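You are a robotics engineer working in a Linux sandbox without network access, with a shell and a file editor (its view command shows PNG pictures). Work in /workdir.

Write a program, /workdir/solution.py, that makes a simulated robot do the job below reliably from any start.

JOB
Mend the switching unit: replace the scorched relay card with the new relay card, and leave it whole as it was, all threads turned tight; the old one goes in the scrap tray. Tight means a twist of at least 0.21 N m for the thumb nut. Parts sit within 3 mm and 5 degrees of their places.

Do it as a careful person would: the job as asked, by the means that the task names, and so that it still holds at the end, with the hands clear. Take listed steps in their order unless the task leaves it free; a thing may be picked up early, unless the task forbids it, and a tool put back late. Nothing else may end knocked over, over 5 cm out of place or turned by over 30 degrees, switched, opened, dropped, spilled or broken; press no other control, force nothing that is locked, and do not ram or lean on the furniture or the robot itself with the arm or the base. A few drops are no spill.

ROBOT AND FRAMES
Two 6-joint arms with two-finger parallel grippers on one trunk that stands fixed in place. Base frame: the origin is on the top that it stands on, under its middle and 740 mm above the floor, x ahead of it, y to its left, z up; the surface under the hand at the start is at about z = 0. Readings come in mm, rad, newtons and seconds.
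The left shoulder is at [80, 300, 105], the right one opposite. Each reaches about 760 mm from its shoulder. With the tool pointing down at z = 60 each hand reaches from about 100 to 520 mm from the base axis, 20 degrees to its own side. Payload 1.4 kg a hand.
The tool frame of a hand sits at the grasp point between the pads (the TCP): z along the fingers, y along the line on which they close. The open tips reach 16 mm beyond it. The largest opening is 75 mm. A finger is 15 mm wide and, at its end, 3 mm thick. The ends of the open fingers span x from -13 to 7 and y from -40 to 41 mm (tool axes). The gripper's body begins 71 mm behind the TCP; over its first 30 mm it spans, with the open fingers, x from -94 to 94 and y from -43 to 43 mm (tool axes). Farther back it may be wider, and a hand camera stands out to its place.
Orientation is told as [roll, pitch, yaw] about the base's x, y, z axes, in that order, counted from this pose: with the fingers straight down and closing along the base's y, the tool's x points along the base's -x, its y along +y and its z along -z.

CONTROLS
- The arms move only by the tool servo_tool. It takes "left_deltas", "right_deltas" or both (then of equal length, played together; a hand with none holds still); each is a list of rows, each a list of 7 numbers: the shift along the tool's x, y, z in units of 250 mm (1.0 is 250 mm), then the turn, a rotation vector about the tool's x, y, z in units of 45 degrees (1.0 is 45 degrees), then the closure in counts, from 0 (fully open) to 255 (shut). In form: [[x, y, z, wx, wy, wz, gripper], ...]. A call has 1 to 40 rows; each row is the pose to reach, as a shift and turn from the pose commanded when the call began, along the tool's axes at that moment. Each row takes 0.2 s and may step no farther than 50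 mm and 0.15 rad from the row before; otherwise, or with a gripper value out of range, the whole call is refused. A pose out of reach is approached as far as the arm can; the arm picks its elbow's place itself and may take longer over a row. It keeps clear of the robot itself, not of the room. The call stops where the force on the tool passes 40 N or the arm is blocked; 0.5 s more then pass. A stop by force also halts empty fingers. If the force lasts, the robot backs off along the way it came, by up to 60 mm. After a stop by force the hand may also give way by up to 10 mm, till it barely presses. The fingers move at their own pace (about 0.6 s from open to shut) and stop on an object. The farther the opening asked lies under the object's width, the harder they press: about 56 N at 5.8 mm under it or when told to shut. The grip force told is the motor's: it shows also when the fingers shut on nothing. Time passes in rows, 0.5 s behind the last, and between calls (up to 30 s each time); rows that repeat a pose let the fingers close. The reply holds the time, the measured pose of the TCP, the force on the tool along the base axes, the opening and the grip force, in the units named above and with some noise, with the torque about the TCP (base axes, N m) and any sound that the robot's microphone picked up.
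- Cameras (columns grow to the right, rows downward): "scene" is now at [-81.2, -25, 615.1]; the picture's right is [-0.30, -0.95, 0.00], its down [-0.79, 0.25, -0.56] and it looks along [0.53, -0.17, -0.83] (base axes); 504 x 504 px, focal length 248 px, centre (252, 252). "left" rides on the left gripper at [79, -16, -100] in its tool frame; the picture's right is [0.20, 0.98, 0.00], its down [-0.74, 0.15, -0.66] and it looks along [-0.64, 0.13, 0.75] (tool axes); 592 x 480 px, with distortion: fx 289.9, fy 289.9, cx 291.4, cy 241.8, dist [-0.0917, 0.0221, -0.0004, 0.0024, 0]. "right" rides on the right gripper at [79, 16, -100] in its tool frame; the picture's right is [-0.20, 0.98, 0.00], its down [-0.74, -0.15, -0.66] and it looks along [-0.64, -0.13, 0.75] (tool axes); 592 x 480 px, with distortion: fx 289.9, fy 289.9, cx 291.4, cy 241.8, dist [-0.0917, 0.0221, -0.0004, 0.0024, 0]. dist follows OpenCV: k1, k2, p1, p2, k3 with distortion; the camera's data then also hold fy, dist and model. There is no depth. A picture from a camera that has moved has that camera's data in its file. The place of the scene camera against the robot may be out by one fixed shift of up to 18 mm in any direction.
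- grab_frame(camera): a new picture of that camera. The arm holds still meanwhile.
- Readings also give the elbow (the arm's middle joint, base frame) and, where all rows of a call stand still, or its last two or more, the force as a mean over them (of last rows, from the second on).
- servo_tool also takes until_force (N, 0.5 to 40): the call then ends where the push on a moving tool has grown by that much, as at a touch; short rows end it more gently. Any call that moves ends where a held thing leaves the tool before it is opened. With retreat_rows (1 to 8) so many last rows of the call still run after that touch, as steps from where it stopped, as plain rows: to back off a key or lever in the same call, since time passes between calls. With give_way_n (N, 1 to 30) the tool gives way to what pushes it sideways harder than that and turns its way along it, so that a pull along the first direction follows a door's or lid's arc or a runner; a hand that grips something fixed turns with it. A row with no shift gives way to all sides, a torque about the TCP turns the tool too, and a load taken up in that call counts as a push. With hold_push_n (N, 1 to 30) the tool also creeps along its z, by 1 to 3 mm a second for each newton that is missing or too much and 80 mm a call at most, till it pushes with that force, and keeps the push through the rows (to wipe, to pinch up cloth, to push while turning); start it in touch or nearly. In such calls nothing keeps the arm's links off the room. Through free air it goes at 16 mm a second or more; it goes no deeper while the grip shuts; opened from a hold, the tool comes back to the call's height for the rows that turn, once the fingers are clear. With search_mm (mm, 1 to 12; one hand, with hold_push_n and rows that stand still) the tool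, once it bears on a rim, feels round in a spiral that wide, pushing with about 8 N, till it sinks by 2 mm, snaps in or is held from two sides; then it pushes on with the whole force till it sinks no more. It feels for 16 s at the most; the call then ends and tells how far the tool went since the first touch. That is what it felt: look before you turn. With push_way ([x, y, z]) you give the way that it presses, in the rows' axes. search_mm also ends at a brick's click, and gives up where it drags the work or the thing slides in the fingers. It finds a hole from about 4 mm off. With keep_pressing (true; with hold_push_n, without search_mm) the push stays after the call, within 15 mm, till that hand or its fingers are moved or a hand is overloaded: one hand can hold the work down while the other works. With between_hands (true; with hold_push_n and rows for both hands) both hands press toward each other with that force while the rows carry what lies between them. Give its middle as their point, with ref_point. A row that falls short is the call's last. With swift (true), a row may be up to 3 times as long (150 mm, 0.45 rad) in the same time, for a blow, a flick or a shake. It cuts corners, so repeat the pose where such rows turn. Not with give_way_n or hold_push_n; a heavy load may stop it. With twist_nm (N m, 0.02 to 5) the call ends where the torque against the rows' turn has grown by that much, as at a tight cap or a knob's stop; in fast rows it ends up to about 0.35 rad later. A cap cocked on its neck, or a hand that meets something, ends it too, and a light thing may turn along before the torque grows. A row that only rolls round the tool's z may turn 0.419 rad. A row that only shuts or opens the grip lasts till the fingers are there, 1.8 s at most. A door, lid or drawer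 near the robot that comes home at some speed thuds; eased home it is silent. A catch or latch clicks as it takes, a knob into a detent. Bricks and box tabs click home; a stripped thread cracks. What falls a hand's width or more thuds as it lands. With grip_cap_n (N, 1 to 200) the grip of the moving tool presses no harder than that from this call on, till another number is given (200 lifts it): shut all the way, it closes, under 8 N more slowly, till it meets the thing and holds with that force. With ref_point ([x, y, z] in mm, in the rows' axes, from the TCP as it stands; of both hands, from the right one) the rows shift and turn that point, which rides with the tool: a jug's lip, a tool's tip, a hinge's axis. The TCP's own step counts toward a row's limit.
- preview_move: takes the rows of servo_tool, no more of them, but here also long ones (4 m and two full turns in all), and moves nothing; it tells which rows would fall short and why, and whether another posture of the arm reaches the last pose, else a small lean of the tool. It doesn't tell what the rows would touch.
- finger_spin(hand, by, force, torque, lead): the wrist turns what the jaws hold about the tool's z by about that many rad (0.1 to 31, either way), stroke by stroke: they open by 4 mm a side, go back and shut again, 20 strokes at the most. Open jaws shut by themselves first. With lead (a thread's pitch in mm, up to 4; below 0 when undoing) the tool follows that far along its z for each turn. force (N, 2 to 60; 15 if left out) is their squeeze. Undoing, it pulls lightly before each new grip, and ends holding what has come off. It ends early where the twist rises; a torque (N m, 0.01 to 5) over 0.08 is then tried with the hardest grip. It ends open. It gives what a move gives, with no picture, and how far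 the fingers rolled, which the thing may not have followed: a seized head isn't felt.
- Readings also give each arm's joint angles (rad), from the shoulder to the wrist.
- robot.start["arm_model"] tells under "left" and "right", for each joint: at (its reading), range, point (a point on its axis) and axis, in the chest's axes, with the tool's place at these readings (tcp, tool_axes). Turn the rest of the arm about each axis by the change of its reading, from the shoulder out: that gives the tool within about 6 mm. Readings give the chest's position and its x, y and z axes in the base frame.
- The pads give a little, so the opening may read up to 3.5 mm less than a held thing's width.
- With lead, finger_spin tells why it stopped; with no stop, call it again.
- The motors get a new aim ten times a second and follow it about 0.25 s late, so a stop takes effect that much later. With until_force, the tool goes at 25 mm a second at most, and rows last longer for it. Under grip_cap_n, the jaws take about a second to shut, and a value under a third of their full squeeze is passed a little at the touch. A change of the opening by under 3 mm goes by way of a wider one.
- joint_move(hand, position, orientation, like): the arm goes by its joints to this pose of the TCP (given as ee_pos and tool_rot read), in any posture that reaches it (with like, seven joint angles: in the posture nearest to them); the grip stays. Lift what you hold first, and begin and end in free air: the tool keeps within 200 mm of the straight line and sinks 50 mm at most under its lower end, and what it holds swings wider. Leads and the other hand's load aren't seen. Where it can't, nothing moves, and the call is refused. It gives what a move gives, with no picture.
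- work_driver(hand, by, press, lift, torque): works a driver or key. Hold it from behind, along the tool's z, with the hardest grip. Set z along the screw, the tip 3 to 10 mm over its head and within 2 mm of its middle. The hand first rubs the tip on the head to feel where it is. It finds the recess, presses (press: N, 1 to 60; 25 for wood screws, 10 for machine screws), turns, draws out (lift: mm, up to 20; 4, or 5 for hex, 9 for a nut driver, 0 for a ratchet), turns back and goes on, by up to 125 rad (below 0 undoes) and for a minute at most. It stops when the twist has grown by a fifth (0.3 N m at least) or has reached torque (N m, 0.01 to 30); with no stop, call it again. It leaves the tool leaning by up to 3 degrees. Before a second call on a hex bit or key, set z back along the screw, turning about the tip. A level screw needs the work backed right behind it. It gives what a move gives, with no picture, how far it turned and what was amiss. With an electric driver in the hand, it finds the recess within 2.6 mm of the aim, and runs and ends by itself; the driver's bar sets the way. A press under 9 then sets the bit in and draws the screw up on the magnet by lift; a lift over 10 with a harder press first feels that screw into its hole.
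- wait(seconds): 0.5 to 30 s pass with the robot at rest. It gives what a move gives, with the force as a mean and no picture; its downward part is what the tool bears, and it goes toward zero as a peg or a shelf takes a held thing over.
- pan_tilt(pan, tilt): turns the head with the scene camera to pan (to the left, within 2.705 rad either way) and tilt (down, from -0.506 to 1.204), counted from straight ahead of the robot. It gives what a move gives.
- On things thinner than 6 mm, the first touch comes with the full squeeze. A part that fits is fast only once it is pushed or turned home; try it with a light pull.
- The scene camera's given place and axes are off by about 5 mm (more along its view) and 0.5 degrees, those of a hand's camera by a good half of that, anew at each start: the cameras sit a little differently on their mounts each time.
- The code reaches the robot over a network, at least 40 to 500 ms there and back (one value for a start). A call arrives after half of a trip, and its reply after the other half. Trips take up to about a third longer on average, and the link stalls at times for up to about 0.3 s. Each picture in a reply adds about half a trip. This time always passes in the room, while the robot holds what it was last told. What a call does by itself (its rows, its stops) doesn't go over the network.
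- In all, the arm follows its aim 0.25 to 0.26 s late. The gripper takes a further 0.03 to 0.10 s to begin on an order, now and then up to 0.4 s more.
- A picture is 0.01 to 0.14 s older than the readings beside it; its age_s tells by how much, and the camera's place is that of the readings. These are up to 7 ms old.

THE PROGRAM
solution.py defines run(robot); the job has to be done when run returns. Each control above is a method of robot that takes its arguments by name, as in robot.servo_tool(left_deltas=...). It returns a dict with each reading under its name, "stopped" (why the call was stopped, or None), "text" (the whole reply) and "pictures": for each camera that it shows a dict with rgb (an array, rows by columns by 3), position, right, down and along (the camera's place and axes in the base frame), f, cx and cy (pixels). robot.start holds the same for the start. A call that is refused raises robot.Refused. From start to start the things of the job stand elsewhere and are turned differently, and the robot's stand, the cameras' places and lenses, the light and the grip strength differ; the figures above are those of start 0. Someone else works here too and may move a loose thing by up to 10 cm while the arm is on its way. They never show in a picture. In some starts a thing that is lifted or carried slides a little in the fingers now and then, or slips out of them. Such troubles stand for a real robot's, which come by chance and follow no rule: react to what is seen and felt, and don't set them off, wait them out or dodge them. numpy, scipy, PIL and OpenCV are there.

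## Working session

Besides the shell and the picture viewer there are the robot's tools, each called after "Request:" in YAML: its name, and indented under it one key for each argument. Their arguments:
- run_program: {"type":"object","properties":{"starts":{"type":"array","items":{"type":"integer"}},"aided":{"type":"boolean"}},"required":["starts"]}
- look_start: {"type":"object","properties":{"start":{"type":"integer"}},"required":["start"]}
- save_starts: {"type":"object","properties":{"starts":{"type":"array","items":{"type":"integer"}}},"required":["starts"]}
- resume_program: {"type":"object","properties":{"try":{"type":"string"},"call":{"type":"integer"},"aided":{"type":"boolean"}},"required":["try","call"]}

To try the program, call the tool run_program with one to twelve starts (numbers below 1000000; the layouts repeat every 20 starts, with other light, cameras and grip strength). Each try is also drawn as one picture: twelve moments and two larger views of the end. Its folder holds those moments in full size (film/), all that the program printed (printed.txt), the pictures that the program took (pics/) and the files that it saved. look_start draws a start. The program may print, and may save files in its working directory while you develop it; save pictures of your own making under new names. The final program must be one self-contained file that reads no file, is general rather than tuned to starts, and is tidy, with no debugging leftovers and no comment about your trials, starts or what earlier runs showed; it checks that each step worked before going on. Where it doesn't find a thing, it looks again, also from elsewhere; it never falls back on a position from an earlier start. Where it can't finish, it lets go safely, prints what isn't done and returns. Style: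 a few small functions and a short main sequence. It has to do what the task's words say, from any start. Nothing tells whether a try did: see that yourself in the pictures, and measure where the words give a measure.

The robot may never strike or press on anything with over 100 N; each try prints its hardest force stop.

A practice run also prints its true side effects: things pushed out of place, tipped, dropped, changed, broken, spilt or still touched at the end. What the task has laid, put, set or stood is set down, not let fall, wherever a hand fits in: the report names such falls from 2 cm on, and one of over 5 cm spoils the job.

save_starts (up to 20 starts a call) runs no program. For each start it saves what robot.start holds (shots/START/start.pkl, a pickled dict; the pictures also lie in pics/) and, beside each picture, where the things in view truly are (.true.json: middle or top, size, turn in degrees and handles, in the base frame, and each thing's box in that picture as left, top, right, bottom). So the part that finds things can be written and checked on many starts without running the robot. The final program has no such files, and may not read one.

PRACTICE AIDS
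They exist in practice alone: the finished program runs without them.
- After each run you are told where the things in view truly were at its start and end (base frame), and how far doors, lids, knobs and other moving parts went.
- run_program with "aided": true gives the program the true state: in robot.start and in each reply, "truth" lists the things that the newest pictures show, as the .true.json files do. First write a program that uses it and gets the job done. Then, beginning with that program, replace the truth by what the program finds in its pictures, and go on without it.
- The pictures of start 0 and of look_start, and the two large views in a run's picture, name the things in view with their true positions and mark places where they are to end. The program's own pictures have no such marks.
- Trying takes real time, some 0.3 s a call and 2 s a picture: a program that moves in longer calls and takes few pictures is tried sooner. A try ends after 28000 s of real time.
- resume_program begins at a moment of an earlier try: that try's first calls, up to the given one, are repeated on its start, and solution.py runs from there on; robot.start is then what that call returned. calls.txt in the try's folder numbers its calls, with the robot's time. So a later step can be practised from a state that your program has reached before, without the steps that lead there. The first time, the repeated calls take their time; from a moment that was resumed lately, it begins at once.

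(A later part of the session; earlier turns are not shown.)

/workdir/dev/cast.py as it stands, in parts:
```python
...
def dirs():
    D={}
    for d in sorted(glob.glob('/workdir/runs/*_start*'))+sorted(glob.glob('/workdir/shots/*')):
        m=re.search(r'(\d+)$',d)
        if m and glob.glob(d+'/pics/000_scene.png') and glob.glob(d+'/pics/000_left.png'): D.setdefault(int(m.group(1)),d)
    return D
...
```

Request:
save_starts:
  starts: [1160,1161,1162,1163,1164,1165,1166,1167,1168,1169,1170,1171,1172,1173,1174,1175,1176,1177,1178,1179]

```text
shots/1160: start.pkl, pics/000_scene.true.json, pics/000_right.true.json, pics/000_left.true.json
shots/1161: start.pkl, pics/000_scene.true.json, pics/000_right.true.json, pics/000_left.true.json
shots/1162: start.pkl, pics/000_scene.true.json, pics/000_right.true.json, pics/000_left.true.json
shots/1163: start.pkl, pics/000_scene.true.json, pics/000_right.true.json, pics/000_left.true.json
shots/1164: start.pkl, pics/000_scene.true.json, pics/000_right.true.json, pics/000_left.true.json
shots/1165: start.pkl, pics/000_scene.true.json, pics/000_right.true.json, pics/000_left.true.json
shots/1166: start.pkl, pics/000_scene.true.json, pics/000_right.true.json, pics/000_left.true.json
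shots/1167: start.pkl, pics/000_scene.true.json, pics/000_right.true.json, pics/000_left.true.json
shots/1168: start.pkl, pics/000_scene.true.json, pics/000_right.true.json, pics/000_left.true.json
shots/1169: start.pkl, pics/000_scene.true.json, pics/000_right.true.json, pics/000_left.true.json
shots/1170: start.pkl, pics/000_scene.true.json, pics/000_right.true.json, pics/000_left.true.json
shots/1171: start.pkl, pics/000_scene.true.json, pics/000_right.true.json, pics/000_left.true.json
shots/1172: start.pkl, pics/000_scene.true.json, pics/000_right.true.json, pics/000_left.true.json
shots/1173: start.pkl, pics/000_scene.true.json, pics/000_right.true.json, pics/000_left.true.json
shots/1174: start.pkl, pics/000_scene.true.json, pics/000_right.true.json, pics/000_left.true.json
shots/1175: start.pkl, pics/000_scene.true.json, pics/000_right.true.json, pics/000_left.true.json
shots/1176: start.pkl, pics/000_scene.true.json, pics/000_right.true.json, pics/000_left.true.json
shots/1177: start.pkl, pics/000_scene.true.json, pics/000_right.true.json, pics/000_left.true.json
shots/1178: start.pkl, pics/000_scene.true.json, pics/000_right.true.json, pics/000_left.true.json
shots/1179: start.pkl, pics/000_scene.true.json, pics/000_right.true.json, pics/000_left.true.json
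```

Request:
save_starts:
  starts: [1180,1181,1182,1183,1184,1185,1186,1187,1188,1189,1190,1191,1192,1193,1194,1195,1196,1197,1198,1199]

```text
shots/1180: start.pkl, pics/000_scene.true.json, pics/000_right.true.json, pics/000_left.true.json
shots/1181: start.pkl, pics/000_scene.true.json, pics/000_right.true.json, pics/000_left.true.json
shots/1182: start.pkl, pics/000_scene.true.json, pics/000_right.true.json, pics/000_left.true.json
shots/1183: start.pkl, pics/000_scene.true.json, pics/000_right.true.json, pics/000_left.true.json
shots/1184: start.pkl, pics/000_scene.true.json, pics/000_right.true.json, pics/000_left.true.json
shots/1185: start.pkl, pics/000_scene.true.json, pics/000_right.true.json, pics/000_left.true.json
shots/1186: start.pkl, pics/000_scene.true.json, pics/000_right.true.json, pics/000_left.true.json
shots/1187: start.pkl, pics/000_scene.true.json, pics/000_right.true.json, pics/000_left.true.json
shots/1188: start.pkl, pics/000_scene.true.json, pics/000_right.true.json, pics/000_left.true.json
shots/1189: start.pkl, pics/000_scene.true.json, pics/000_right.true.json, pics/000_left.true.json
shots/1190: start.pkl, pics/000_scene.true.json, pics/000_right.true.json, pics/000_left.true.json
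shots/1191: start.pkl, pics/000_scene.true.json, pics/000_right.true.json, pics/000_left.true.json
shots/1192: start.pkl, pics/000_scene.true.json, pics/000_right.true.json, pics/000_left.true.json
shots/1193: start.pkl, pics/000_scene.true.json, pics/000_right.true.json, pics/000_left.true.json
shots/1194: start.pkl, pics/000_scene.true.json, pics/000_right.true.json, pics/000_left.true.json
shots/1195: start.pkl, pics/000_scene.true.json, pics/000_right.true.json, pics/000_left.true.json
shots/1196: start.pkl, pics/000_scene.true.json, pics/000_right.true.json, pics/000_left.true.json
shots/1197: start.pkl, pics/000_scene.true.json, pics/000_right.true.json, pics/000_left.true.json
shots/1198: start.pkl, pics/000_scene.true.json, pics/000_right.true.json, pics/000_left.true.json
shots/1199: start.pkl, pics/000_scene.true.json, pics/000_right.true.json, pics/000_left.true.json
```

Request:
save_starts:
  starts: [1200,1201,1202,1203,1204,1205,1206,1207,1208,1209,1210,1211,1212,1213,1214,1215,1216,1217,1218,1219]

```text
shots/1200: start.pkl, pics/000_scene.true.json, pics/000_right.true.json, pics/000_left.true.json
shots/1201: start.pkl, pics/000_scene.true.json, pics/000_right.true.json, pics/000_left.true.json
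shots/1202: start.pkl, pics/000_scene.true.json, pics/000_right.true.json, pics/000_left.true.json
shots/1203: start.pkl, pics/000_scene.true.json, pics/000_right.true.json, pics/000_left.true.json
shots/1204: start.pkl, pics/000_scene.true.json, pics/000_right.true.json, pics/000_left.true.json
shots/1205: start.pkl, pics/000_scene.true.json, pics/000_right.true.json, pics/000_left.true.json
shots/1206: start.pkl, pics/000_scene.true.json, pics/000_right.true.json, pics/000_left.true.json
shots/1207: start.pkl, pics/000_scene.true.json, pics/000_right.true.json, pics/000_left.true.json
shots/1208: start.pkl, pics/000_scene.true.json, pics/000_right.true.json, pics/000_left.true.json
shots/1209: start.pkl, pics/000_scene.true.json, pics/000_right.true.json, pics/000_left.true.json
shots/1210: start.pkl, pics/000_scene.true.json, pics/000_right.true.json, pics/000_left.true.json
shots/1211: start.pkl, pics/000_scene.true.json, pics/000_right.true.json, pics/000_left.true.json
shots/1212: start.pkl, pics/000_scene.true.json, pics/000_right.true.json, pics/000_left.true.json
shots/1213: start.pkl, pics/000_scene.true.json, pics/000_right.true.json, pics/000_left.true.json
shots/1214: start.pkl, pics/000_scene.true.json, pics/000_right.true.json, pics/000_left.true.json
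shots/1215: start.pkl, pics/000_scene.true.json, pics/000_right.true.json, pics/000_left.true.json
shots/1216: start.pkl, pics/000_scene.true.json, pics/000_right.true.json, pics/000_left.true.json
shots/1217: start.pkl, pics/000_scene.true.json, pics/000_right.true.json, pics/000_left.true.json
shots/1218: start.pkl, pics/000_scene.true.json, pics/000_right.true.json, pics/000_left.true.json
shots/1219: start.pkl, pics/000_scene.true.json, pics/000_right.true.json, pics/000_left.true.json
```

Request:
save_starts:
  starts: [1220,1221,1222,1223,1224,1225,1226,1227,1228,1229,1230,1231,1232,1233,1234,1235,1236,1237,1238,1239]

```text
shots/1220: start.pkl, pics/000_scene.true.json, pics/000_right.true.json, pics/000_left.true.json
shots/1221: start.pkl, pics/000_scene.true.json, pics/000_right.true.json, pics/000_left.true.json
shots/1222: start.pkl, pics/000_scene.true.json, pics/000_right.true.json, pics/000_left.true.json
shots/1223: start.pkl, pics/000_scene.true.json, pics/000_right.true.json, pics/000_left.true.json
shots/1224: start.pkl, pics/000_scene.true.json, pics/000_right.true.json, pics/000_left.true.json
shots/1225: start.pkl, pics/000_scene.true.json, pics/000_right.true.json, pics/000_left.true.json
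shots/1226: start.pkl, pics/000_scene.true.json, pics/000_right.true.json, pics/000_left.true.json
shots/1227: start.pkl, pics/000_scene.true.json, pics/000_right.true.json, pics/000_left.true.json
shots/1228: start.pkl, pics/000_scene.true.json, pics/000_right.true.json, pics/000_left.true.json
shots/1229: start.pkl, pics/000_scene.true.json, pics/000_right.true.json, pics/000_left.true.json
shots/1230: start.pkl, pics/000_scene.true.json, pics/000_right.true.json, pics/000_left.true.json
shots/1231: start.pkl, pics/000_scene.true.json, pics/000_right.true.json, pics/000_left.true.json
shots/1232: start.pkl, pics/000_scene.true.json, pics/000_right.true.json, pics/000_left.true.json
shots/1233: start.pkl, pics/000_scene.true.json, pics/000_right.true.json, pics/000_left.true.json
shots/1234: start.pkl, pics/000_scene.true.json, pics/000_right.true.json, pics/000_left.true.json
shots/1235: start.pkl, pics/000_scene.true.json, pics/000_right.true.json, pics/000_left.true.json
shots/1236: start.pkl, pics/000_scene.true.json, pics/000_right.true.json, pics/000_left.true.json
shots/1237: start.pkl, pics/000_scene.true.json, pics/000_right.true.json, pics/000_left.true.json
shots/1238: start.pkl, pics/000_scene.true.json, pics/000_right.true.json, pics/000_left.true.json
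shots/1239: start.pkl, pics/000_scene.true.json, pics/000_right.true.json, pics/000_left.true.json
```

Request:
save_starts:
  starts: [1240,1241,1242,1243,1244,1245,1246,1247,1248,1249,1250,1251,1252,1253,1254,1255,1256,1257,1258,1259]

```text
shots/1240: start.pkl, pics/000_scene.true.json, pics/000_right.true.json, pics/000_left.true.json
shots/1241: start.pkl, pics/000_scene.true.json, pics/000_right.true.json, pics/000_left.true.json
shots/1242: start.pkl, pics/000_scene.true.json, pics/000_right.true.json, pics/000_left.true.json
shots/1243: start.pkl, pics/000_scene.true.json, pics/000_right.true.json, pics/000_left.true.json
shots/1244: start.pkl, pics/000_scene.true.json, pics/000_right.true.json, pics/000_left.true.json
shots/1245: start.pkl, pics/000_scene.true.json, pics/000_right.true.json, pics/000_left.true.json
shots/1246: start.pkl, pics/000_scene.true.json, pics/000_right.true.json, pics/000_left.true.json
shots/1247: start.pkl, pics/000_scene.true.json, pics/000_right.true.json, pics/000_left.true.json
shots/1248: start.pkl, pics/000_scene.true.json, pics/000_right.true.json, pics/000_left.true.json
shots/1249: start.pkl, pics/000_scene.true.json, pics/000_right.true.json, pics/000_left.true.json
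shots/1250: start.pkl, pics/000_scene.true.json, pics/000_right.true.json, pics/000_left.true.json
shots/1251: start.pkl, pics/000_scene.true.json, pics/000_right.true.json, pics/000_left.true.json
shots/1252: start.pkl, pics/000_scene.true.json, pics/000_right.true.json, pics/000_left.true.json
shots/1253: start.pkl, pics/000_scene.true.json, pics/000_right.true.json, pics/000_left.true.json
shots/1254: start.pkl, pics/000_scene.true.json, pics/000_right.true.json, pics/000_left.true.json
shots/1255: start.pkl, pics/000_scene.true.json, pics/000_right.true.json, pics/000_left.true.json
shots/1256: start.pkl, pics/000_scene.true.json, pics/000_right.true.json, pics/000_left.true.json
shots/1257: start.pkl, pics/000_scene.true.json, pics/000_right.true.json, pics/000_left.true.json
shots/1258: start.pkl, pics/000_scene.true.json, pics/000_right.true.json, pics/000_left.true.json
shots/1259: start.pkl, pics/000_scene.true.json, pics/000_right.true.json, pics/000_left.true.json
```

```bash
cd /workdir; cat > dev/cast2.py <<'P'
import sys; sys.path.insert(0,'/workdir/dev')
from cast import *
import cv2
D=dirs(); R={c:[] for c in ('scene','left','right')}
for s,d in sorted(D.items()):
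    for cam in R:
        im=cv2.imread(f'{d}/pics/000_{cam}.png')[...,::-1].astype(np.float32)+1
        b=cv2.blur(im,(5,5))[::3,::3].reshape(-1,3)
        g=np.log(b[:,1]**2/b[:,0]/b[:,2])/2
        ok=g>0.6*np.percentile(g,93)
        m=np.median(b[ok],0)
        y=im[...,1]
        grain=np.mean(np.sort(np.abs(y-cv2.GaussianBlur(y,(0,0),2)).ravel())[:y.size*6//10])/m[1]*135
        gr=lambda y:np.percentile(np.hypot(cv2.Sobel(y,-1,1,0,ksize=1),cv2.Sobel(y,-1,0,1,ksize=1)),99.8)
        R[cam].append([s,m[1],m[0]/m[1],m[2]/m[1],np.median(g[ok]),grain,gr(y)/gr(cv2.GaussianBlur(y,(0,0),1.5))])
np.set_printoptions(precision=2,suppress=True,linewidth=200)
for cam,r in R.items():
    r=np.array(r); med=np.median(r[:,1:],0); sd=1.48*np.median(abs(r[:,1:]-med),0)
    print(cam,len(r),med,sd)
    for row in r[(abs(r[:,1:]-med)/sd).max(1)>3.6]: print('  ',row)
P
python3 dev/cast2.py
```

```text
scene 439 [139.72   0.81   0.81   0.21   0.47   2.8 ] [13.08  0.03  0.03  0.01  0.05  0.54]
   [ 10.   116.2    0.86   0.76   0.21   0.67   3.39]
   [240.   118.64   1.23   0.64   0.12   0.5    2.28]
   [1040.    154.2     0.89    0.83    0.16    0.43    2.78]
   [1098.    140.96    0.71    0.88    0.23    0.44    3.26]
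left 439 [133.44   0.8    0.81   0.22   0.44   1.98] [14.44  0.03  0.03  0.01  0.04  0.22]
   [177.    88.16   0.8    0.78   0.24   0.61   2.24]
   [248.   211.68   0.8    0.82   0.21   0.38   1.86]
   [1018.    255.32    0.83    0.83    0.19    0.24    2.12]
   [1225.     91.32    0.76    0.82    0.23    0.6     2.28]
right 439 [130.12   0.81   0.81   0.21   0.44   2.06] [14.44  0.02  0.03  0.01  0.05  0.27]
   [135.   139.88   0.71   0.89   0.23   0.37   1.89]
   [191.   250.72   0.79   0.82   0.21   0.32   2.2 ]
   [1089.    127.16    0.72    0.85    0.24    0.45    2.29]
```

```bash
cd /workdir/dev; cat mk.sh; cat sub.py; ls *.py; grep -n "View(\|grab_frame" *.py | grep -v "^final_\|^t[0-9]" | head -40; sed -n 1130,1492p ../solution.py
```

```text
cd /workdir/dev
(cat p1_geom.py p2_models.py p3_vision.py p3b_chart.py p4_arm.py p5_hand.py p6_job.py; echo; echo "CFG = dict($1)"; cat harness.py $2) > ../solution.py
python3 -c "import ast;ast.parse(open('/workdir/solution.py').read())"
def sub(f,a,b):
    f='/workdir/dev/'+f; s=open(f).read(); assert s.count(a)==1,(f,a,s.count(a)); open(f,'w').write(s.replace(a,b))
def between(f,a,b,new):
    f='/workdir/dev/'+f; s=open(f).read(); i=s.index(a); j=s.index(b,i) if b else len(s); open(f,'w').write(s[:i]+new+s[j:])
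base.py
before_wrap.py
cast.py
cast2.py
e1.py
e10.py
e11.py
e12.py
e13.py
e14.py
e2.py
e3.py
e4.py
e5.py
e6.py
e7.py
e8.py
e9.py
ev2.py
final_v1.py
final_v2.py
final_v3.py
final_v4.py
harness.py
lib.py
lib2.py
mkany.py
models.py
models_old.py
mont.py
p1_geom.py
p2_models.py
p3_vision.py
p3b_chart.py
p4_arm.py
p5_hand.py
p6_job.py
show.py
start_model.py
sub.py
t1.py
t10.py
t11.py
t12.py
t13.py
t14.py
t15.py
t16.py
t17.py
t18.py
t19.py
t2.py
t20.py
t21.py
t22.py
t23.py
t24.py
t25.py
t26.py
t27.py
t28.py
t29.py
t3.py
t30.py
t31.py
t32.py
t33.py
t34.py
t35.py
t36.py
t37.py
t38.py
t39.py
t4.py
t40.py
t41.py
t42.py
t43.py
t44.py
t45.py
t46.py
t47.py
t5.py
t6.py
t7.py
t8.py
t9.py
u.py
v1.py
v2.py
v3.py
x_flip.py
x_hand.py
x_nut.py
x_probe.py
before_wrap.py:587:        view = View(robot.start["pictures"][side])
before_wrap.py:747:        self.robot, self.chart = robot, Chart(View(robot.start["pictures"]["scene"]))
before_wrap.py:819:    view = View(job.robot.grab_frame(camera=hand.side)["pictures"][hand.side])
before_wrap.py:839:    view = View(job.robot.grab_frame(camera="scene")["pictures"]["scene"])
cast.py:18:            v=S.View(load(d,cam))
e12.py:16:sub(f,"restore(job, st); Dev.calls = st['calls']","restore(job, st); Dev.calls = st['calls']\n        pic = pickle.load(open(d + '/log.pkl', 'rb'))[0]['pic']; job.black_at_first = ndimage.binary_dilation(Chart(View({**pic, 'rgb': cv2.imdecode(pic['rgb'], 1)})).black(), iterations=2)")
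harness.py:22:            if name == 'grab_frame':
harness.py:89:        pic = pickle.load(open(d + '/log.pkl', 'rb'))[0]['pic']; job.black_at_first = ndimage.binary_dilation(Chart(View({**pic, 'rgb': cv2.imdecode(pic['rgb'], 1)})).black(), iterations=2)
harness.py:112:        for c in ('left', 'right', 'scene'): spy.grab_frame(camera=c)
lib2.py:29:    def grab_frame(s, camera): return {'pictures': {camera: s.pic}}
p5_hand.py:14:        view = View(robot.start["pictures"][side])
p6_job.py:52:        self.robot, self.chart = robot, Chart(View(robot.start["pictures"]["scene"]))
p6_job.py:126:    view = View(job.robot.grab_frame(camera=hand.side)["pictures"][hand.side])
p6_job.py:147:    view = View(job.robot.grab_frame(camera="scene")["pictures"]["scene"])
show.py:6:ims=[draw(View(L[i]['pic']),[] if 'nofit' in a else [Dbg(d) for d in L[i]['fits']],sc,crop) for i in idx]
v1.py:6:sheet([draw(View(L[i]['pic']),[],sc,crop) for i in idx],int(sys.argv[5]) if len(sys.argv)>5 else 3)
v2.py:3:def z(i,sc,c): return draw(View(L[i]['pic']),[],sc,c)
v3.py:10:    if s in (0,3,5,7,9,18): ims.append(draw(View(st['pictures']['scene']),[],1.25))
x_hand.py:25:        pic = self.robot.grab_frame(camera=self.side)['pictures'][self.side]
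x_hand.py:27:        return View(pic)
        let_go(hand)
        raise


def let_go(hand):
    hand.load = None
    hand.jaws(hand.reading("opening") + 16)
    hand.pass_through(hand.pose @ pose(z=-32), pace=15)


def hover(job, hand, goal):
    """Holds the load over the goal, and looks how it lies in the fingers now."""
    if norm(hand.load.offset(goal) * [1, 1, 0, 1, 1, 1]) > 20:
        hand.travel(goal @ inv(hand.hold))
    hand.go(raised(goal, 38) @ inv(hand.hold), within=5)
    look(job, hand)


def lower(hand, goal):
    """Lowers the load till it rests on what is under it, and lets go."""
    part = hand.load
    hand.go(raised(goal, 7) @ inv(hand.hold), within=2, pace=10)
    for _ in range(3):
        before = part.pose[2, 3]
        hand.move(raised(goal, -10) @ inv(hand.hold), pace=2.5, until_force=6)
        if part.pose[2, 3] < goal[2, 3] + 1.5 or part.pose[2, 3] > before - 1:
            break
    let_go(hand)


def set_down(job, hand, goal):
    """Stands the load at the goal, and sees that it stays there."""
    part = hand.load
    hover(job, hand, goal)
    lower(hand, goal)
    settled = moved(goal, part.offset(goal) * [1, 1, 0, 0, 0, 1])
    if not sight(job, look(job, hand), part, [3, 3, 2, 2, 2, 3], [settled]):
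        part.lose("did not stay where it was put")


def lay_aside(job, part, goals=None):
    if not job.holder(part):
        if part.lost:
            recover(job, part)
        survey(job)
    choose_spot(job, part, goals)
    if part.round and job.seated(part):
        unscrew(job, part)
    plan = pick(job, part, part.alike(part.spot))
    set_down(job, plan.hand, plan.goal)


def check_tray(job, hand, over):
    hand.travel(over)
    tray, chart = job.tray, Chart(look(job, hand))
    sight(job, chart.view, tray, [6, 6, 1, 0.01, 0.01, 3], [tray.pose @ pose(y=y) for y in (0, -10, 10)])
    if chart.overlap(chart.tinted(tray.tint), [(tray.shape, tray.pose)] + job.scene(tray)) < 0.7:
        raise Trouble("the scrap tray is no longer where it was")


def scrap(job, card):
    """Lays the card in the tray, whichever way up it is. The way round that it sat in the unit is kept in mind."""
    find(job, job.tray)
    if card.lost:
        recover(job, card)
    beds = card.stood(raised(job.tray.pose, TRAY_FLOOR), DOWN if card.tipped else pose(), 180)
    if job.seated(card) and close_look(job, card, beds) and abs(card.offset(job.home(card))[5]) > 90:
        job.new_card.seat = card.seat = card.seat @ pose(yaw=180)
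    _, hand, _, _, goal = pick(job, card, beds)
    bed = inv(job.tray.pose) @ goal
    check_tray(job, hand, goal @ inv(hand.hold))
    set_down(job, hand, job.tray.pose @ bed)
    check_tray(job, hand, hand.pose)


def line_up(job, hand, goal):
    """Brings the load to just over its seat, by what the camera shows of both."""
    part = hand.load
    if norm(part.offset(goal)[:2]) > 10:
        hand.travel(goal @ inv(hand.hold))
    for height in (12, 0, 0, 0):
        hand.go(raised(goal, part.entry + height) @ inv(hand.hold), within=3 if height else 0.7)
        view = look(job, hand)
        if not (view.shows_unit and view.shows_load):
            hand.fail(f"does not see both the {part.name} and its seat")
        if not height and norm(part.offset(goal) * [1, 1, 0, 0.3, 0.3, 1]) < 0.8:
            break


def press_home(job, hand, goal):
    """Lowers the load into its seat, easing it round where it catches on a rim. Tells whether it is in."""
    part, hand.heard = hand.load, ""
    depth = 13 if part in job.plugs else 5
    hand.move(raised(goal, -depth) @ inv(hand.hold), pace=3)
    look(job, hand)
    if part.proud(goal) > 1.5 and "snap" not in hand.heard:
        middle = moved(hand.read, -part.offset(goal)[:2])
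        hand.play([moved(middle, (2 + k / 5) * np.array([np.cos(k), np.sin(k)])) for k in range(14)] + [middle])
    hand.play([raised(hand.read, depth + part.offset(goal)[2] - 1)])
    look(job, hand)
    return "snap" in hand.heard if part in job.plugs else part.proud(goal) < 2.6


def put_in(job, part, short=0):
    """Brings the part into its seat, or to so far short of it."""
    home = job.home(part)
    _, hand, _, _, goal = pick(job, part, part.alike(home) if part.round else [home])
    for _ in range(4):
        line_up(job, hand, goal)
        if press_home(job, hand, raised(goal, short)):
            break
    else:
        hand.fail(f"cannot get the {part.name} into its seat")
    let_go(hand)
    if not sight(job, look(job, hand), part, [0.7, 0.7, 1.5, 2, 2, 2], [raised(goal, short), part.pose]):
        part.lose("did not stay in its seat")
    if part.proud(goal) > short + 2.8 or norm(part.offset(goal) * [1, 1, 0, 0, 0, 0.6]) > 2.8:
        raise Trouble(f"the {part.name} does not sit right")


# ---------------------------------------------------------------- parts that were moved or have fallen

def landing(job, part, source, point):
    """Where a small thing rests that lies on the line from the source to a point of the bench."""
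    ray = (point - source) / source[2]
    hits = [shape.cast(carry(inv(T), source), ray[None] @ T[:3, :3])[0][0] for shape, T in job.scene(part)]
    fall = min(source[2], *hits)
    return pose(*(source + (fall - 10) * ray)[:2], source[2] - fall, yaw_of(part.pose))


def card_back(job, chart):
    """The cells that may show the black back of a card that lies face down."""
    return chart.black() & ~job.black_at_first & ~chart.hidden([(job.unit.shape, job.unit.pose)])


def traces(job, chart, part, near):
    """Where the chart hints at the part, nearest first."""
    if part is job.guard:
        score, where = chart.veil(part.shape, job.scene(part))
        return [where] if score > 0.45 else []
    lookalikes = [(thing.shape, thing.pose) for thing in job.known(part)
                  if thing.tint == part.tint or thing is job.leaflet]
    signs = [(chart.tinted(part.tint), pose())] + [(card_back(job, chart), DOWN)] * (part.tint == ORANGE_TINT)
    found = [landing(job, part, chart.view.place[:3, 3], patch) @ attitude
             for cells, attitude in signs for patch in chart.patches(cells, lookalikes)]
    return sorted(found, key=lambda T: norm(T[:2, 3] - near[:2, 3]))[:4]


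def identify_guard(job, chart, guard, trace):
    guesses = [trace @ pose(x, y, 0, yaw) for x in (0, -20, 20) for y in (0, -25, 25) for yaw in (0, 180)]
    return sight(job, chart.view, guard, [10, 10, 6, 7, 7, 9], guesses, 0.7)


def match(job, chart, part, cells, guesses, spread, least=0.5):
    """Takes the part's pose from the guess that best fits both the edges in the view and these cells."""
    found = []
    for guess in guesses:
        fit = fit_thing(job, chart.view, part, guess, spread)
        overlap = chart.overlap(cells, [(part.shape, chart.view.place @ fit.pose)] + job.scene(part))
        if fit.quality > least and overlap > 1 - least:
            found.append((fit.quality + overlap, chart.view.place @ fit.pose))
    if found:
        part.pose = max(found, key=first)[1]
    return bool(found)


def identify_card(job, chart, card, trace):
    """Takes the card's pose from a close view of its sound relays or of its back, lying flat or propped up."""
    def fits(spot):
        attitudes = [pose(pitch=tilt) for tilt in (0, -25, 25, -47, 47)] + [pose(roll=tilt) for tilt in (-25, 25)]
        guesses = [T for attitude in attitudes for T in card.stood(spot, attitude, 30)]
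        if tilt_of(spot) > 90:
            return match(job, chart, card, card_back(job, chart), guesses, [10, 10, 7, 8, 8, 10], 0.3)
        guesses = [T @ pose(y=19 * (card is job.old_card)) for T in guesses]
        return sight(job, chart.view, card, [7, 7, 7, 8, 8, 9], guesses, 0.55)

    spots = [spot for spot in traces(job, chart, card, trace) if norm(gap(spot, trace)[:2]) < 70]
    return any(fits(spot) for spot in sorted(spots, key=lambda spot: tilt_of(spot) > 90))


def identify_small(job, chart, part, trace):
    """Takes the pose of a nut or a plug from a close view of its colour, whichever way up it lies."""
    attitudes = [pose(pitch=tilt) for tilt in (0, 30, 90, 180)] + [pose(roll=90)]
    guesses = [T for spot in traces(job, chart, part, trace)[:1]
               for attitude in attitudes for T in part.stood(spot, attitude, 30)]
    return match(job, chart, part, chart.tinted(part.tint), guesses, [5, 5, 2.5, 3, 3, 10], 0.5)


def search(job, part):
    """Looks closely wherever a picture hints at the part. The clear guard may also lie unseen on the unit."""
    identify = {None: identify_guard, ORANGE_TINT: identify_card}.get(part.tint, identify_small)
    last = part.pose
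    below = landing(job, part, raised(last, 10)[:3, 3], last[:3, 3] * (1, 1, 0))
    unseen = [below, job.home(part)] if part is job.guard else []
    for chart in charts(job, part):
        for trace in traces(job, chart, part, last) + unseen:
            if (close := look_at(job, part, trace, 80)) and identify(job, close, part, trace):
                part.pose = min(part.alike(part.pose), key=lambda T: norm(gap(T, last)[3:]))
                return
        unseen = []
    part.lose("is nowhere to be seen")


def turn_over(job, part):
    """Turns a tipped part so far that it settles nearer upright, or else takes it to where there is room for that."""
    def turned(T, spots):
        angles = {"roll": 108, "pitch": 90} if part.tint == ORANGE_TINT else {"roll": 72, "pitch": 72}
        turns = [T @ pose(**{axis: way * angle}) for axis, angle in angles.items() for way in (-1, 1)]
        return [goal for R in turns if tilt_of(R) < tilt_of(T) - 50
                for spot in spots for goal in part.stood(spot, R, 45)]

    survey(job)
    spots = list(free_spots(job, part))[:30:3]
    plan = best_plan(job, part, part.pose, turned(part.pose, spots))
    if plan.cost > HARD:
        roomy = [T for spot in spots[::2] for T in part.stood(spot, part.pose, 45)
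                 if best_plan(job, part, T, turned(T, [spot])).cost < HARD]
        plan = min(plan, best_plan(job, part, part.pose, roomy), key=first)
    take_hold(job, part, feasible(part, plan))
    hover(job, plan.hand, plan.goal)
    lower(plan.hand, plan.goal)


def draw_clear(job, guard):
    """If the fingers have no room beside the guard, slides it sideways with their tips. Tells whether it did."""
    plans = [best_plan(job, guard, T, [T]) for T in (guard.pose @ pose(x) for x in (0, -45, 45))]
    costs = [plan.cost + crowding(job, guard, carry(raised(plan.goal, 8), guard.footprint)) for plan in plans]
    if guard.pose[2, 3] > 5 or min(costs) > min(costs[0] - 15, HOPELESS):
        return False
    _, hand, grip, _, goal = plans[np.argmin(costs)]
    press = moved(grip, -carry(grip, (0, 0, TIP)))
    job.rest(but=hand)
    hand.width = 10
    hand.travel(guard.pose @ press)
    hand.go(raised(guard.pose @ press, 14), within=2)
    hand.pass_through(guard.pose @ press, goal @ press, raised(goal @ press, 45), pace=4)
    return True


def recover(job, part):
    """Finds the part again, and sees to it that it can be gripped and, unless it is scrap, stands upright."""
    part.lost = True
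    for _ in range(5):
        search(job, part)
        if part.tipped and not (part is job.old_card and tilt_of(part.pose) > 150):
            turn_over(job, part)
        elif not (part is job.guard and draw_clear(job, part)):
            part.lost = False
            return
    part.lose("cannot be got at")


# ---------------------------------------------------------------- thumb nuts

THREAD, END, LEAD = 7.3, 105, 1.25 * 210 / 360  # a nut's travel, half a stroke in degrees and its travel in a stroke
TIGHT, WRIST_FRICTION = 0.21, 0.14  # N m


def on_nut(job, hand, nut, rise, turn):
    """The tool's pose on a nut that stands so far over its seat, turned so far from the middle of the wrist's range."""
    home = job.home(nut)
    return pose(*home[:2, 3], home[2, 3] + rise + NUT_GRIP + TIP, hand.arm.bearing(home) + turn) @ DOWN


def swing(job, hand, nut, rises, turns, step=21):
    """Read poses for a turn about the nut's axis."""
    count = int(np.ceil(abs(turns[1] - turns[0]) / step)) + 1
    return [hand.arm.read_pose(hand.arm.solve(on_nut(job, hand, nut, rise, turn))[0])
            for rise, turn in zip(np.linspace(*rises, count), np.linspace(*turns, count))][1:]


def swing_back(job, hand, nut, rise, pull, turn):
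    """Eases off the pull along the stud, opens the fingers and turns back for the next stroke."""
    back = swing(job, hand, nut, (rise - pull,) * 2, (wrapped(yaw_of(hand.pose) - hand.arm.bearing(nut.pose)), turn))
    hand.play([raised(hand.read, -pull)] * 2 + back, [0, 48] + [48] * len(back), swift=True)


def rise_of(job, hand, nut, turns):
    """How far the nut stands over its seat, as seen from the sides given."""
    job.rest(but=hand)
    hand.width = 48
    hand.travel(on_nut(job, hand, nut, 0, turns[0]))
    for turn in turns:
        hand.go(on_nut(job, hand, nut, 25, turn), within=4)
        if not sight(job, look(job, hand), nut, [0.7, 0.7, 4, 2, 2, 0.01], [raised(job.home(nut), THREAD / 2)]):
            nut.lose("is not on its stud")
    return max(0, nut.offset(job.home(nut))[2])


def grip_nut(job, hand, nut, rise, turn):
    hand.go(on_nut(job, hand, nut, rise, turn), within=1.5)
    hand.jaws(0)
    if abs(hand.reading("opening") - 28.5) > 4:
        let_go(hand)
        raise Trouble(f"the fingers did not get hold of the {nut.name}")


def unscrew(job, nut):
    """Turns the nut, stroke by stroke, till a light pull lifts it off its stud."""
    hand = job.nearest_hand(nut.pose)
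    rise = rise_of(job, hand, nut, (END, -END))
    for _ in range(20):
        grip_nut(job, hand, nut, rise, -END)
        stroke = swing(job, hand, nut, (rise, rise + LEAD), (-END, END))
        hand.play(stroke, swift=True, twist_nm=2 * TIGHT if rise > 4 else 2)
        rise, pull, before = min(rise + LEAD, THREAD + 0.5), 0, hand.pose[2, 3]
        if rise > THREAD:
            hand.play([raised(hand.read, height) for height in (5, 10, 15)])
            pull = 15 - (hand.pose[2, 3] - before)
            if pull < 7:
                hand.load, hand.hold = nut, inv(pose(z=NUT_GRIP + TIP) @ DOWN)
                return hand.go(on_nut(job, hand, nut, 28, END), within=4, pace=5)
        swing_back(job, hand, nut, rise, pull, -END)
    raise Trouble(f"the {nut.name} does not come off")


def bears_twist(hand):
    """Whether the gripped nut stands up to more than the twist that counts as tight."""
    hand.play([moved(hand.read, [0, 0, 0, 0, 0, -turn]) for turn in (4, 8, 8, 8)])
    return hand.reading("moment")[2] > TIGHT + WRIST_FRICTION


def screw_on(job, nut):
    """Sets the nut on its stud and turns it down, pressing lightly at first and slowly at the end, till it is tight."""
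    if not job.seated(nut):
        put_in(job, nut, short=THREAD)
    hand, tight = job.nearest_hand(nut.pose), False
    rise = rise_of(job, hand, nut, (-END, END))
    for _ in range(15):
        grip_nut(job, hand, nut, rise, END)
        press, swift = 3 * (rise > THREAD - 1.5), rise > 1.8
        stroke = swing(job, hand, nut, (rise - press, rise - press - LEAD), (END, -END), 21 if swift else 7)
        if hand.play(stroke, swift=swift, twist_nm=2 * TIGHT) and (tight := bears_twist(hand)):
            break
        rise = max(rise - LEAD, 0)
        swing_back(job, hand, nut, rise, -press, END)
    let_go(hand)
    if rise_of(job, hand, nut, (-60, 60)) > 1.5 or not tight:
        if tight:
            unscrew(job, nut)
        raise Trouble(f"the {nut.name} is not down tight")


# ---------------------------------------------------------------- the job

def steps_of(job):
    return [("finding the unit, the tray and the new card", find_things),
            *[(f"finding the {hand.side} hand's bearings", get_bearings, hand) for hand in job.hands],
            ("finding room for the guard", choose_spot, job.guard),
            *[(f"taking off the {part.name}", lay_aside, part) for part in (*job.nuts, job.guard, *job.plugs)],
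            ("scrapping the scorched relay card", scrap, job.old_card),
            *[(f"putting in the {part.name}", put_in, part) for part in (job.new_card, *job.plugs, job.guard)],
            *[(f"screwing on the {nut.name}", screw_on, nut) for nut in job.nuts]]


def clear_hands(job):
    for hand in job.hands:
        if part := hand.load:
            choose_spot(job, part)
            hanging = DOWN @ hand.hold
            goals = part.stood(part.spot, hanging, 45) if tilt_of(hanging) > 40 else part.alike(part.spot)
            set_down(job, hand, pick(job, part, goals).goal)
    job.rest()
```

```bash
cd /workdir/dev; cat harness.py; cat lib2.py; sed -n 1,25p p3_vision.py; cat > t48.py <<'P'
from cast import *
import cv2
norm=S.norm
def bench_colour(rgb):
    colours = cv2.blur(np.asarray(rgb, np.float32), (5, 5))[::4, ::4].reshape(-1, 3) + 1
    colours = colours[colours[:, 1] > 0.4 * np.percentile(colours[:, 1], 80)]
    hue = np.log(colours[:, ::2] / colours[:, 1:2])
    greenest = np.median(hue[np.argsort(hue.sum(1))[:len(hue) // 7]], axis=0)
    ok=norm(hue - greenest) < 0.1
    return np.median(colours[ok], axis=0), ok.mean()
np.set_printoptions(precision=2,suppress=True,linewidth=200)
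for cam in ('scene','left','right'):
    r=[]
    for s,d in sorted(dirs().items()):
        m,sh=bench_colour(cv2.imread(f'{d}/pics/000_{cam}.png')[...,::-1]); r.append([s,m[1],m[0]/m[1],m[2]/m[1],sh])
    r=np.array(r); print(cam); print(np.percentile(r[:,1:],(0,1,50,99,100),axis=0)); print(r[np.argsort(r[:,4])[:4]])
P
python3 t48.py
```

```text
# ======== development harness
import pickle, time, glob, traceback, sys
np.set_printoptions(precision=1, suppress=True, linewidth=220, legacy='1.25')
class Dev: log = []; calls = 0; job = None; out = None; truth = []; states = {}; t0 = time.time(); fits = []; step = None; drops = []; rng = np.random.default_rng()
def note(*a): print(*a, file=Dev.out, flush=True)
def short(T): return np.r_[T[:3, 3], Rotation.from_matrix(T[:3, :3]).as_euler('xyz', degrees=True)]
class Spy:
    def __init__(s, robot): s.robot, s.start, s.Refused = robot, robot.start, robot.Refused
    def __getattr__(s, name):
        def call(**kw):
            key = next((k for k in kw if k.endswith('_deltas')), None); load = key and Dev.job.hands[key[0] == 'r'].load
            if load and Dev.step in Dev.drops and 'travel' in [f.name for f in traceback.extract_stack()] and len(kw[key]) > 3:
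                Dev.drops.remove(Dev.step); rows = kw[key]; k = Dev.rng.integers(0, len(rows) - 2); rows = rows[:k + 4]
                for row in rows[k:]: row[6] = 0
                s.robot.servo_tool(**{key: rows}); s.robot.wait(seconds=1); Dev.calls += 2
                kw = {key: [[0] * 6 + [255]]}; note('!!!! DROP', load.name, k)
            r = getattr(s.robot, name)(**kw); Dev.calls += 1
            if r.get('truth'): Dev.truth = r['truth']
            stack = '<'.join(f.name for f in traceback.extract_stack()[-2:-6:-1] if f.name not in ('play', 'run', 'step', 'wrapped_step'))
            if name == 'grab_frame':
                pic = r['pictures'][kw['camera']]; Dev.fits = []
                Dev.log.append(dict(tag=stack, side=kw['camera'], pic={**pic, 'rgb': cv2.imencode('.png', np.asarray(pic['rgb']))[1]}, state=state(Dev.job), truth=r.get('truth'), fits=Dev.fits))
                note(f'{Dev.calls} PIC {len(Dev.log) - 1} {kw["camera"]} {stack}')
            elif name == 'servo_tool':
                k = 'left' if 'left_deltas' in kw else 'right'; h = Dev.job.hands[k == 'right']; old = h.reply; h.reply = r
                note(Dev.calls, 't%.0f' % r['time'], k[0].upper(), stack, len(kw[k + '_deltas']), short(h.pose @ inv(DOWN)), 'F', r[k + '_wrist_force'], 'Mz', r[k + '_moment'][2], 'op', r[k + '_opening'], r.get('heard') or '', (r['stopped'] or '')[:150], *[l[:200] for l in r['text'].splitlines() if 'short' in l or 'reach' in l]); h.reply = old
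            else: note(Dev.calls, name, r.get('heard') or '')
            return r
        return call
def state(job):
    import copy
    return copy.deepcopy(dict(calls=Dev.calls, things={t.name: {k: v for k, v in vars(t).items() if k in ('pose', 'spot', 'lost', 'seat')} for t in job.things},
        hands=[{**{k: v for k, v in vars(h).items() if k in ('mount', 'width', 'resting', 'hold', 'mishaps')}, 'reply': {k: v for k, v in h.reply.items() if k not in ('pictures', 'truth')}} for h in job.hands],
        loads=[h.load and h.load.name for h in job.hands], arms=[vars(h.arm) for h in job.hands]))
def restore(job, st):
    for t in job.things: vars(t).update(st['things'].get(t.name, {}))
    for h, a, b, l in zip(job.hands, st['hands'], st['arms'], st['loads']):
        vars(h).update(a); vars(h.arm).update(b); h.load = next((t for t in job.things if t.name == l), None)
_fit_thing = fit_thing
def fit_thing(job, view, thing, guess, spread, *a, **k):
    f = _fit_thing(job, view, thing, guess, spread, *a, **k); P = view.place @ f.pose
    if any(x.name.startswith('identify') for x in traceback.extract_stack()): return f
    if hasattr(f, 'debug'): Dev.fits.append(f.debug)
    if thing is job.unit:
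        m = view.foreground[0][1] if view.foreground else np.eye(4)
        note('     unit q%.2f n%d' % (f.quality, f.count), 'innov', gap(view.place @ m, guess @ inv(f.pose) @ m))
    else:
        rel = short(inv(job.unit.pose) @ P); tr = ''
        if Dev.centre is not None:
            c = carry(inv(job.unit.pose) @ P, [0, 0, thing.shape.corners[:, 2].max() / 2])
            ts = [(np.array(t['centre']) - Dev.centre, t['yaw'] + 90, t['tilt']) for t in Dev.truth if 'centre' in t and t['name'].split()[-1] == thing.name.split()[-1]]
            if ts: t = min(ts, key=lambda t: norm(t[0] - c)); tr = f'err {c - t[0]} true yaw {t[1]} tilt {t[2]}'
        note('     %s q%.2f n%d' % (thing.name, f.quality, f.count), rel, 'd', gap(guess, P), tr)
    return f
_best_plan, _search = best_plan, search
def best_plan(job, part, start, goals):
    p = _best_plan(job, part, start, goals)
    if traceback.extract_stack()[-2].name in ('pick', 'turn_over') and p.hand and start is part.pose: note('     plan', part.name, round(p.cost, 1), p.hand.side, short(p.grip @ inv(DOWN)), short(p.goal))
    return p
def search(job, part, *a):
    note('!!!! SEARCH', part.name); return _search(job, part, *a)
_overlap = Chart.overlap
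def _wrap_identify(f):
    def ident(job, chart, part, trace):
        ok = f(job, chart, part, trace); note('     identify', bool(ok), 'trace', short(inv(job.unit.pose) @ trace)[:3], Dev.centre is not None and [(np.array(t['centre']) - Dev.centre, t['yaw'], t['tilt']) for t in Dev.truth if 'centre' in t and t['name'].split()[-1] == part.name.split()[-1]])
        if ok: _note_fit(job, chart.view, part)
        return ok
    return ident
identify_guard, identify_card, identify_small = map(_wrap_identify, (identify_guard, identify_card, identify_small))
def _note_fit(job, view, part): fit_thing(job, view, part, part.pose, [.3] * 6)
def overlap(self, *a):
    o = _overlap(self, *a)
    if traceback.extract_stack()[-2].name == 'check_tray': note('     overlap %.2f' % o)
    return o
Chart.overlap = overlap
_go = Hand.go
def go(self, target, within=0.8, pace=15):
    _go(self, target, within, pace); m = gap(self.pose, target)
    if norm(m) >= within and norm(m[:3]) > 2.5: note('     GOMISS %.1f' % norm(m[:3]), m)
go.__code__ = go.__code__.replace(co_name='step'); Hand.go = go
_steps_of, _run = steps_of, run
def steps_of(job):
    Dev.job = job; steps = _steps_of(job); first = 0
    if CFG.get('resume'):
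        d = '/workdir/runs/%03d_start%d' % CFG['resume'][:2]; first = CFG['resume'][2]
        st = pickle.load(open(d + '/states.pkl', 'rb'))[first] if 'pic' not in CFG else pickle.load(open(d + '/log.pkl', 'rb'))[CFG['pic']]['state']; restore(job, st); Dev.calls = st['calls']
        pic = pickle.load(open(d + '/log.pkl', 'rb'))[0]['pic']; job.black_at_first = ndimage.binary_dilation(Chart(View({**pic, 'rgb': cv2.imdecode(pic['rgb'], 1)})).black(), iterations=2)
    def wrap(i, f):
        def wrapped_step(job, *a):
            Dev.step = i
            if i not in Dev.states:
                Dev.states[i] = state(job); pickle.dump(Dev.states, open('states.pkl', 'wb'))
            note(f'==== step {i} {f.__name__} {getattr(a[0], "name", "") if a else ""} call {Dev.calls} real {time.time() - Dev.t0:.0f} cpu {time.process_time():.0f}')
            try: return f(job, *a)
            except (Trouble, job.robot.Refused) as t: note('!!!! TROUBLE', t); raise
        wrapped_step.__name__ = f.__name__
        return wrapped_step
    if 'extra' in globals(): steps = extra(job, steps)
    return [tuple(wrap(i, x) if callable(x) else x for x in s) for i, s in enumerate(steps)][first:CFG.get('stop')] + [tuple(wrap(CFG.get('stop') or len(steps), lambda job, *a: None) if callable(x) else x for x in steps[0])]
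def run(robot):
    Dev.out = open('dev.txt', 'w'); spy = Spy(robot)
    if 'any' in CFG: CFG.update(min(CFG['any'], key=lambda c: abs(c['t'] - robot.start['time'])))
    Dev.drops = list(CFG.get('drops', [])) + [Dev.rng.choice(c) for c in CFG.get('anydrop', [])]
    if CFG.get('resume'): spy.start = pickle.load(open('/workdir/runs/%03d_start%d/start.pkl' % CFG['resume'][:2], 'rb'))
    pickle.dump(dict(spy.start), open('start.pkl', 'wb'))
    Dev.centre = next((np.r_[t['centre'][:2], 0] for t in spy.start.get('truth', []) if t['name'] == 'clear guard'), None)
    try: _run(spy)
    except Exception:
        note(traceback.format_exc()); print(traceback.format_exc()[-120:])
        for c in ('left', 'right', 'scene'): spy.grab_frame(camera=c)
    finally:
        pickle.dump(Dev.log, open('log.pkl', 'wb')); print('calls', Dev.calls, 'pics', len(Dev.log), 'real %.0f cpu %.0f' % (time.time() - Dev.t0, time.process_time()), 'last step', max(Dev.states, default=None))
import os, pickle, glob, json, sys, time
os.environ['OMP_NUM_THREADS']=os.environ['OPENBLAS_NUM_THREADS']='1'
_d = os.path.dirname(os.path.abspath(__file__))
for _f in sorted(glob.glob(_d+'/p[0-9]*.py'), key=lambda f: f.replace('_', ' ')):
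    exec(compile(open(_f).read(), _f, 'exec'))
np.set_printoptions(precision=2, suppress=True, linewidth=200, legacy='1.25')
_s=open(_d+'/lib.py').read()
exec(_s[_s.index('def readpose'):_s.index('def bundle')]); exec(_s[_s.index('def loadlog'):])
def things(s):
    T={}
    for c in ('scene','left','right'):
        for t in json.load(open(f'/workdir/shots/{s}/pics/000_{c}.true.json'))['things']:
            if 'centre' in t: T[t['name']]=t
    return T

def rundir(run, start=None): return glob.glob(f'/workdir/runs/{run:03d}_start{"*" if start is None else start}')[0]
def loadlog(run, start=None):
    L = pickle.load(open(rundir(run, start) + '/log.pkl', 'rb'))
    for e in L: e['pic']['rgb'] = cv2.imdecode(e['pic']['rgb'], 1)
    return L
class Dbg:
    def __init__(s, d): s.debug = d
import copy
_h=open(_d+'/harness.py').read(); exec(_h[_h.index('def restore'):_h.index('_fit_thing =')])
def short(T): return np.r_[T[:3, 3], Rotation.from_matrix(T[:3, :3]).as_euler('xyz', degrees=True)]
class Fake:
    Refused = KeyError
    def __init__(s, d): s.start = pickle.load(open(d + '/start.pkl', 'rb'))
    def grab_frame(s, camera): return {'pictures': {camera: s.pic}}
def replay(run, start):
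    d = rundir(run, start); fake = Fake(d); job = Job(fake); L = loadlog(run, start)
    def at(i):
        e = L[i]; restore(job, copy.deepcopy(e['state'])); fake.pic = e['pic']
        return job.hands[e['side'] == 'right']
    return job, L, at
# ---------------------------------------------------------------- fitting shapes to pictures

OPPONENT = np.array([[0.25, 0.25, 0.25], [1, -1, 0], [0.4, 0.4, -0.8]], np.float32).T
HAZE = 0.35  # how much a clear thing veils what is behind it


class View:
    """One picture with its lens. Poses here are in the camera's frame."""

    def __init__(self, picture):
        self.rgb = np.asarray(picture["rgb"])
        self.tones = cv2.GaussianBlur(self.rgb.astype(np.float32), (0, 0), 0.6) @ OPPONENT
        fx, fy = picture["f"], picture.get("fy", picture["f"])
        self.K = np.array([[fx, 0, picture["cx"]], [0, fy, picture["cy"]], [0, 0, 1]])
        self.dist = np.array(picture.get("dist", np.zeros(5)), float)
        self.told = pose(*picture["position"])
        self.told[:3, :3] = Rotation.from_matrix(np.c_[picture["right"], picture["down"], picture["along"]]).as_matrix()
        self.place, self.foreground = self.told, []
        self.shows_unit = self.shows_load = False

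    def pixels(self, points):
        k1, k2, p1, p2, k3 = self.dist
        x, y = np.clip(points[:, :2] / np.maximum(points[:, 2:], 1e-3), -9, 9).T
        r2 = x * x + y * y
        radial = 1 + r2 * (k1 + r2 * (k2 + r2 * k3))
scene
[[108.76   0.71   0.64   0.14]
 [115.4    0.75   0.74   0.15]
 [140.84   0.81   0.82   0.23]
 [172.16   0.88   0.88   0.35]
 [186.24   1.22   0.89   0.37]]
[[ 243.    125.72    0.78    0.84    0.14]
 [1161.    128.54    0.84    0.75    0.15]
 [1195.    144.88    0.81    0.81    0.15]
 [1062.    160.52    0.81    0.83    0.15]]
left
[[ 88.6    0.72   0.73   0.34]
 [ 99.99   0.74   0.74   0.36]
 [134.     0.8    0.81   0.5 ]
 [168.86   0.87   0.88   0.59]
 [255.32   0.9    0.88   0.61]]
[[1018.    255.32    0.83    0.82    0.34]
 [1147.    151.4     0.81    0.83    0.35]
 [1187.    150.36    0.81    0.8     0.35]
 [1227.    140.4     0.82    0.78    0.36]]
right
[[ 95.36   0.71   0.73   0.23]
 [102.23   0.74   0.74   0.38]
 [130.38   0.81   0.81   0.52]
 [171.43   0.88   0.88   0.64]
 [250.26   0.9    0.9    0.65]]
[[ 191.    250.26    0.78    0.82    0.23]
 [ 107.    136.36    0.81    0.83    0.38]
 [ 127.    127.68    0.8     0.84    0.38]
 [1207.    161.24    0.82    0.83    0.38]]
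```

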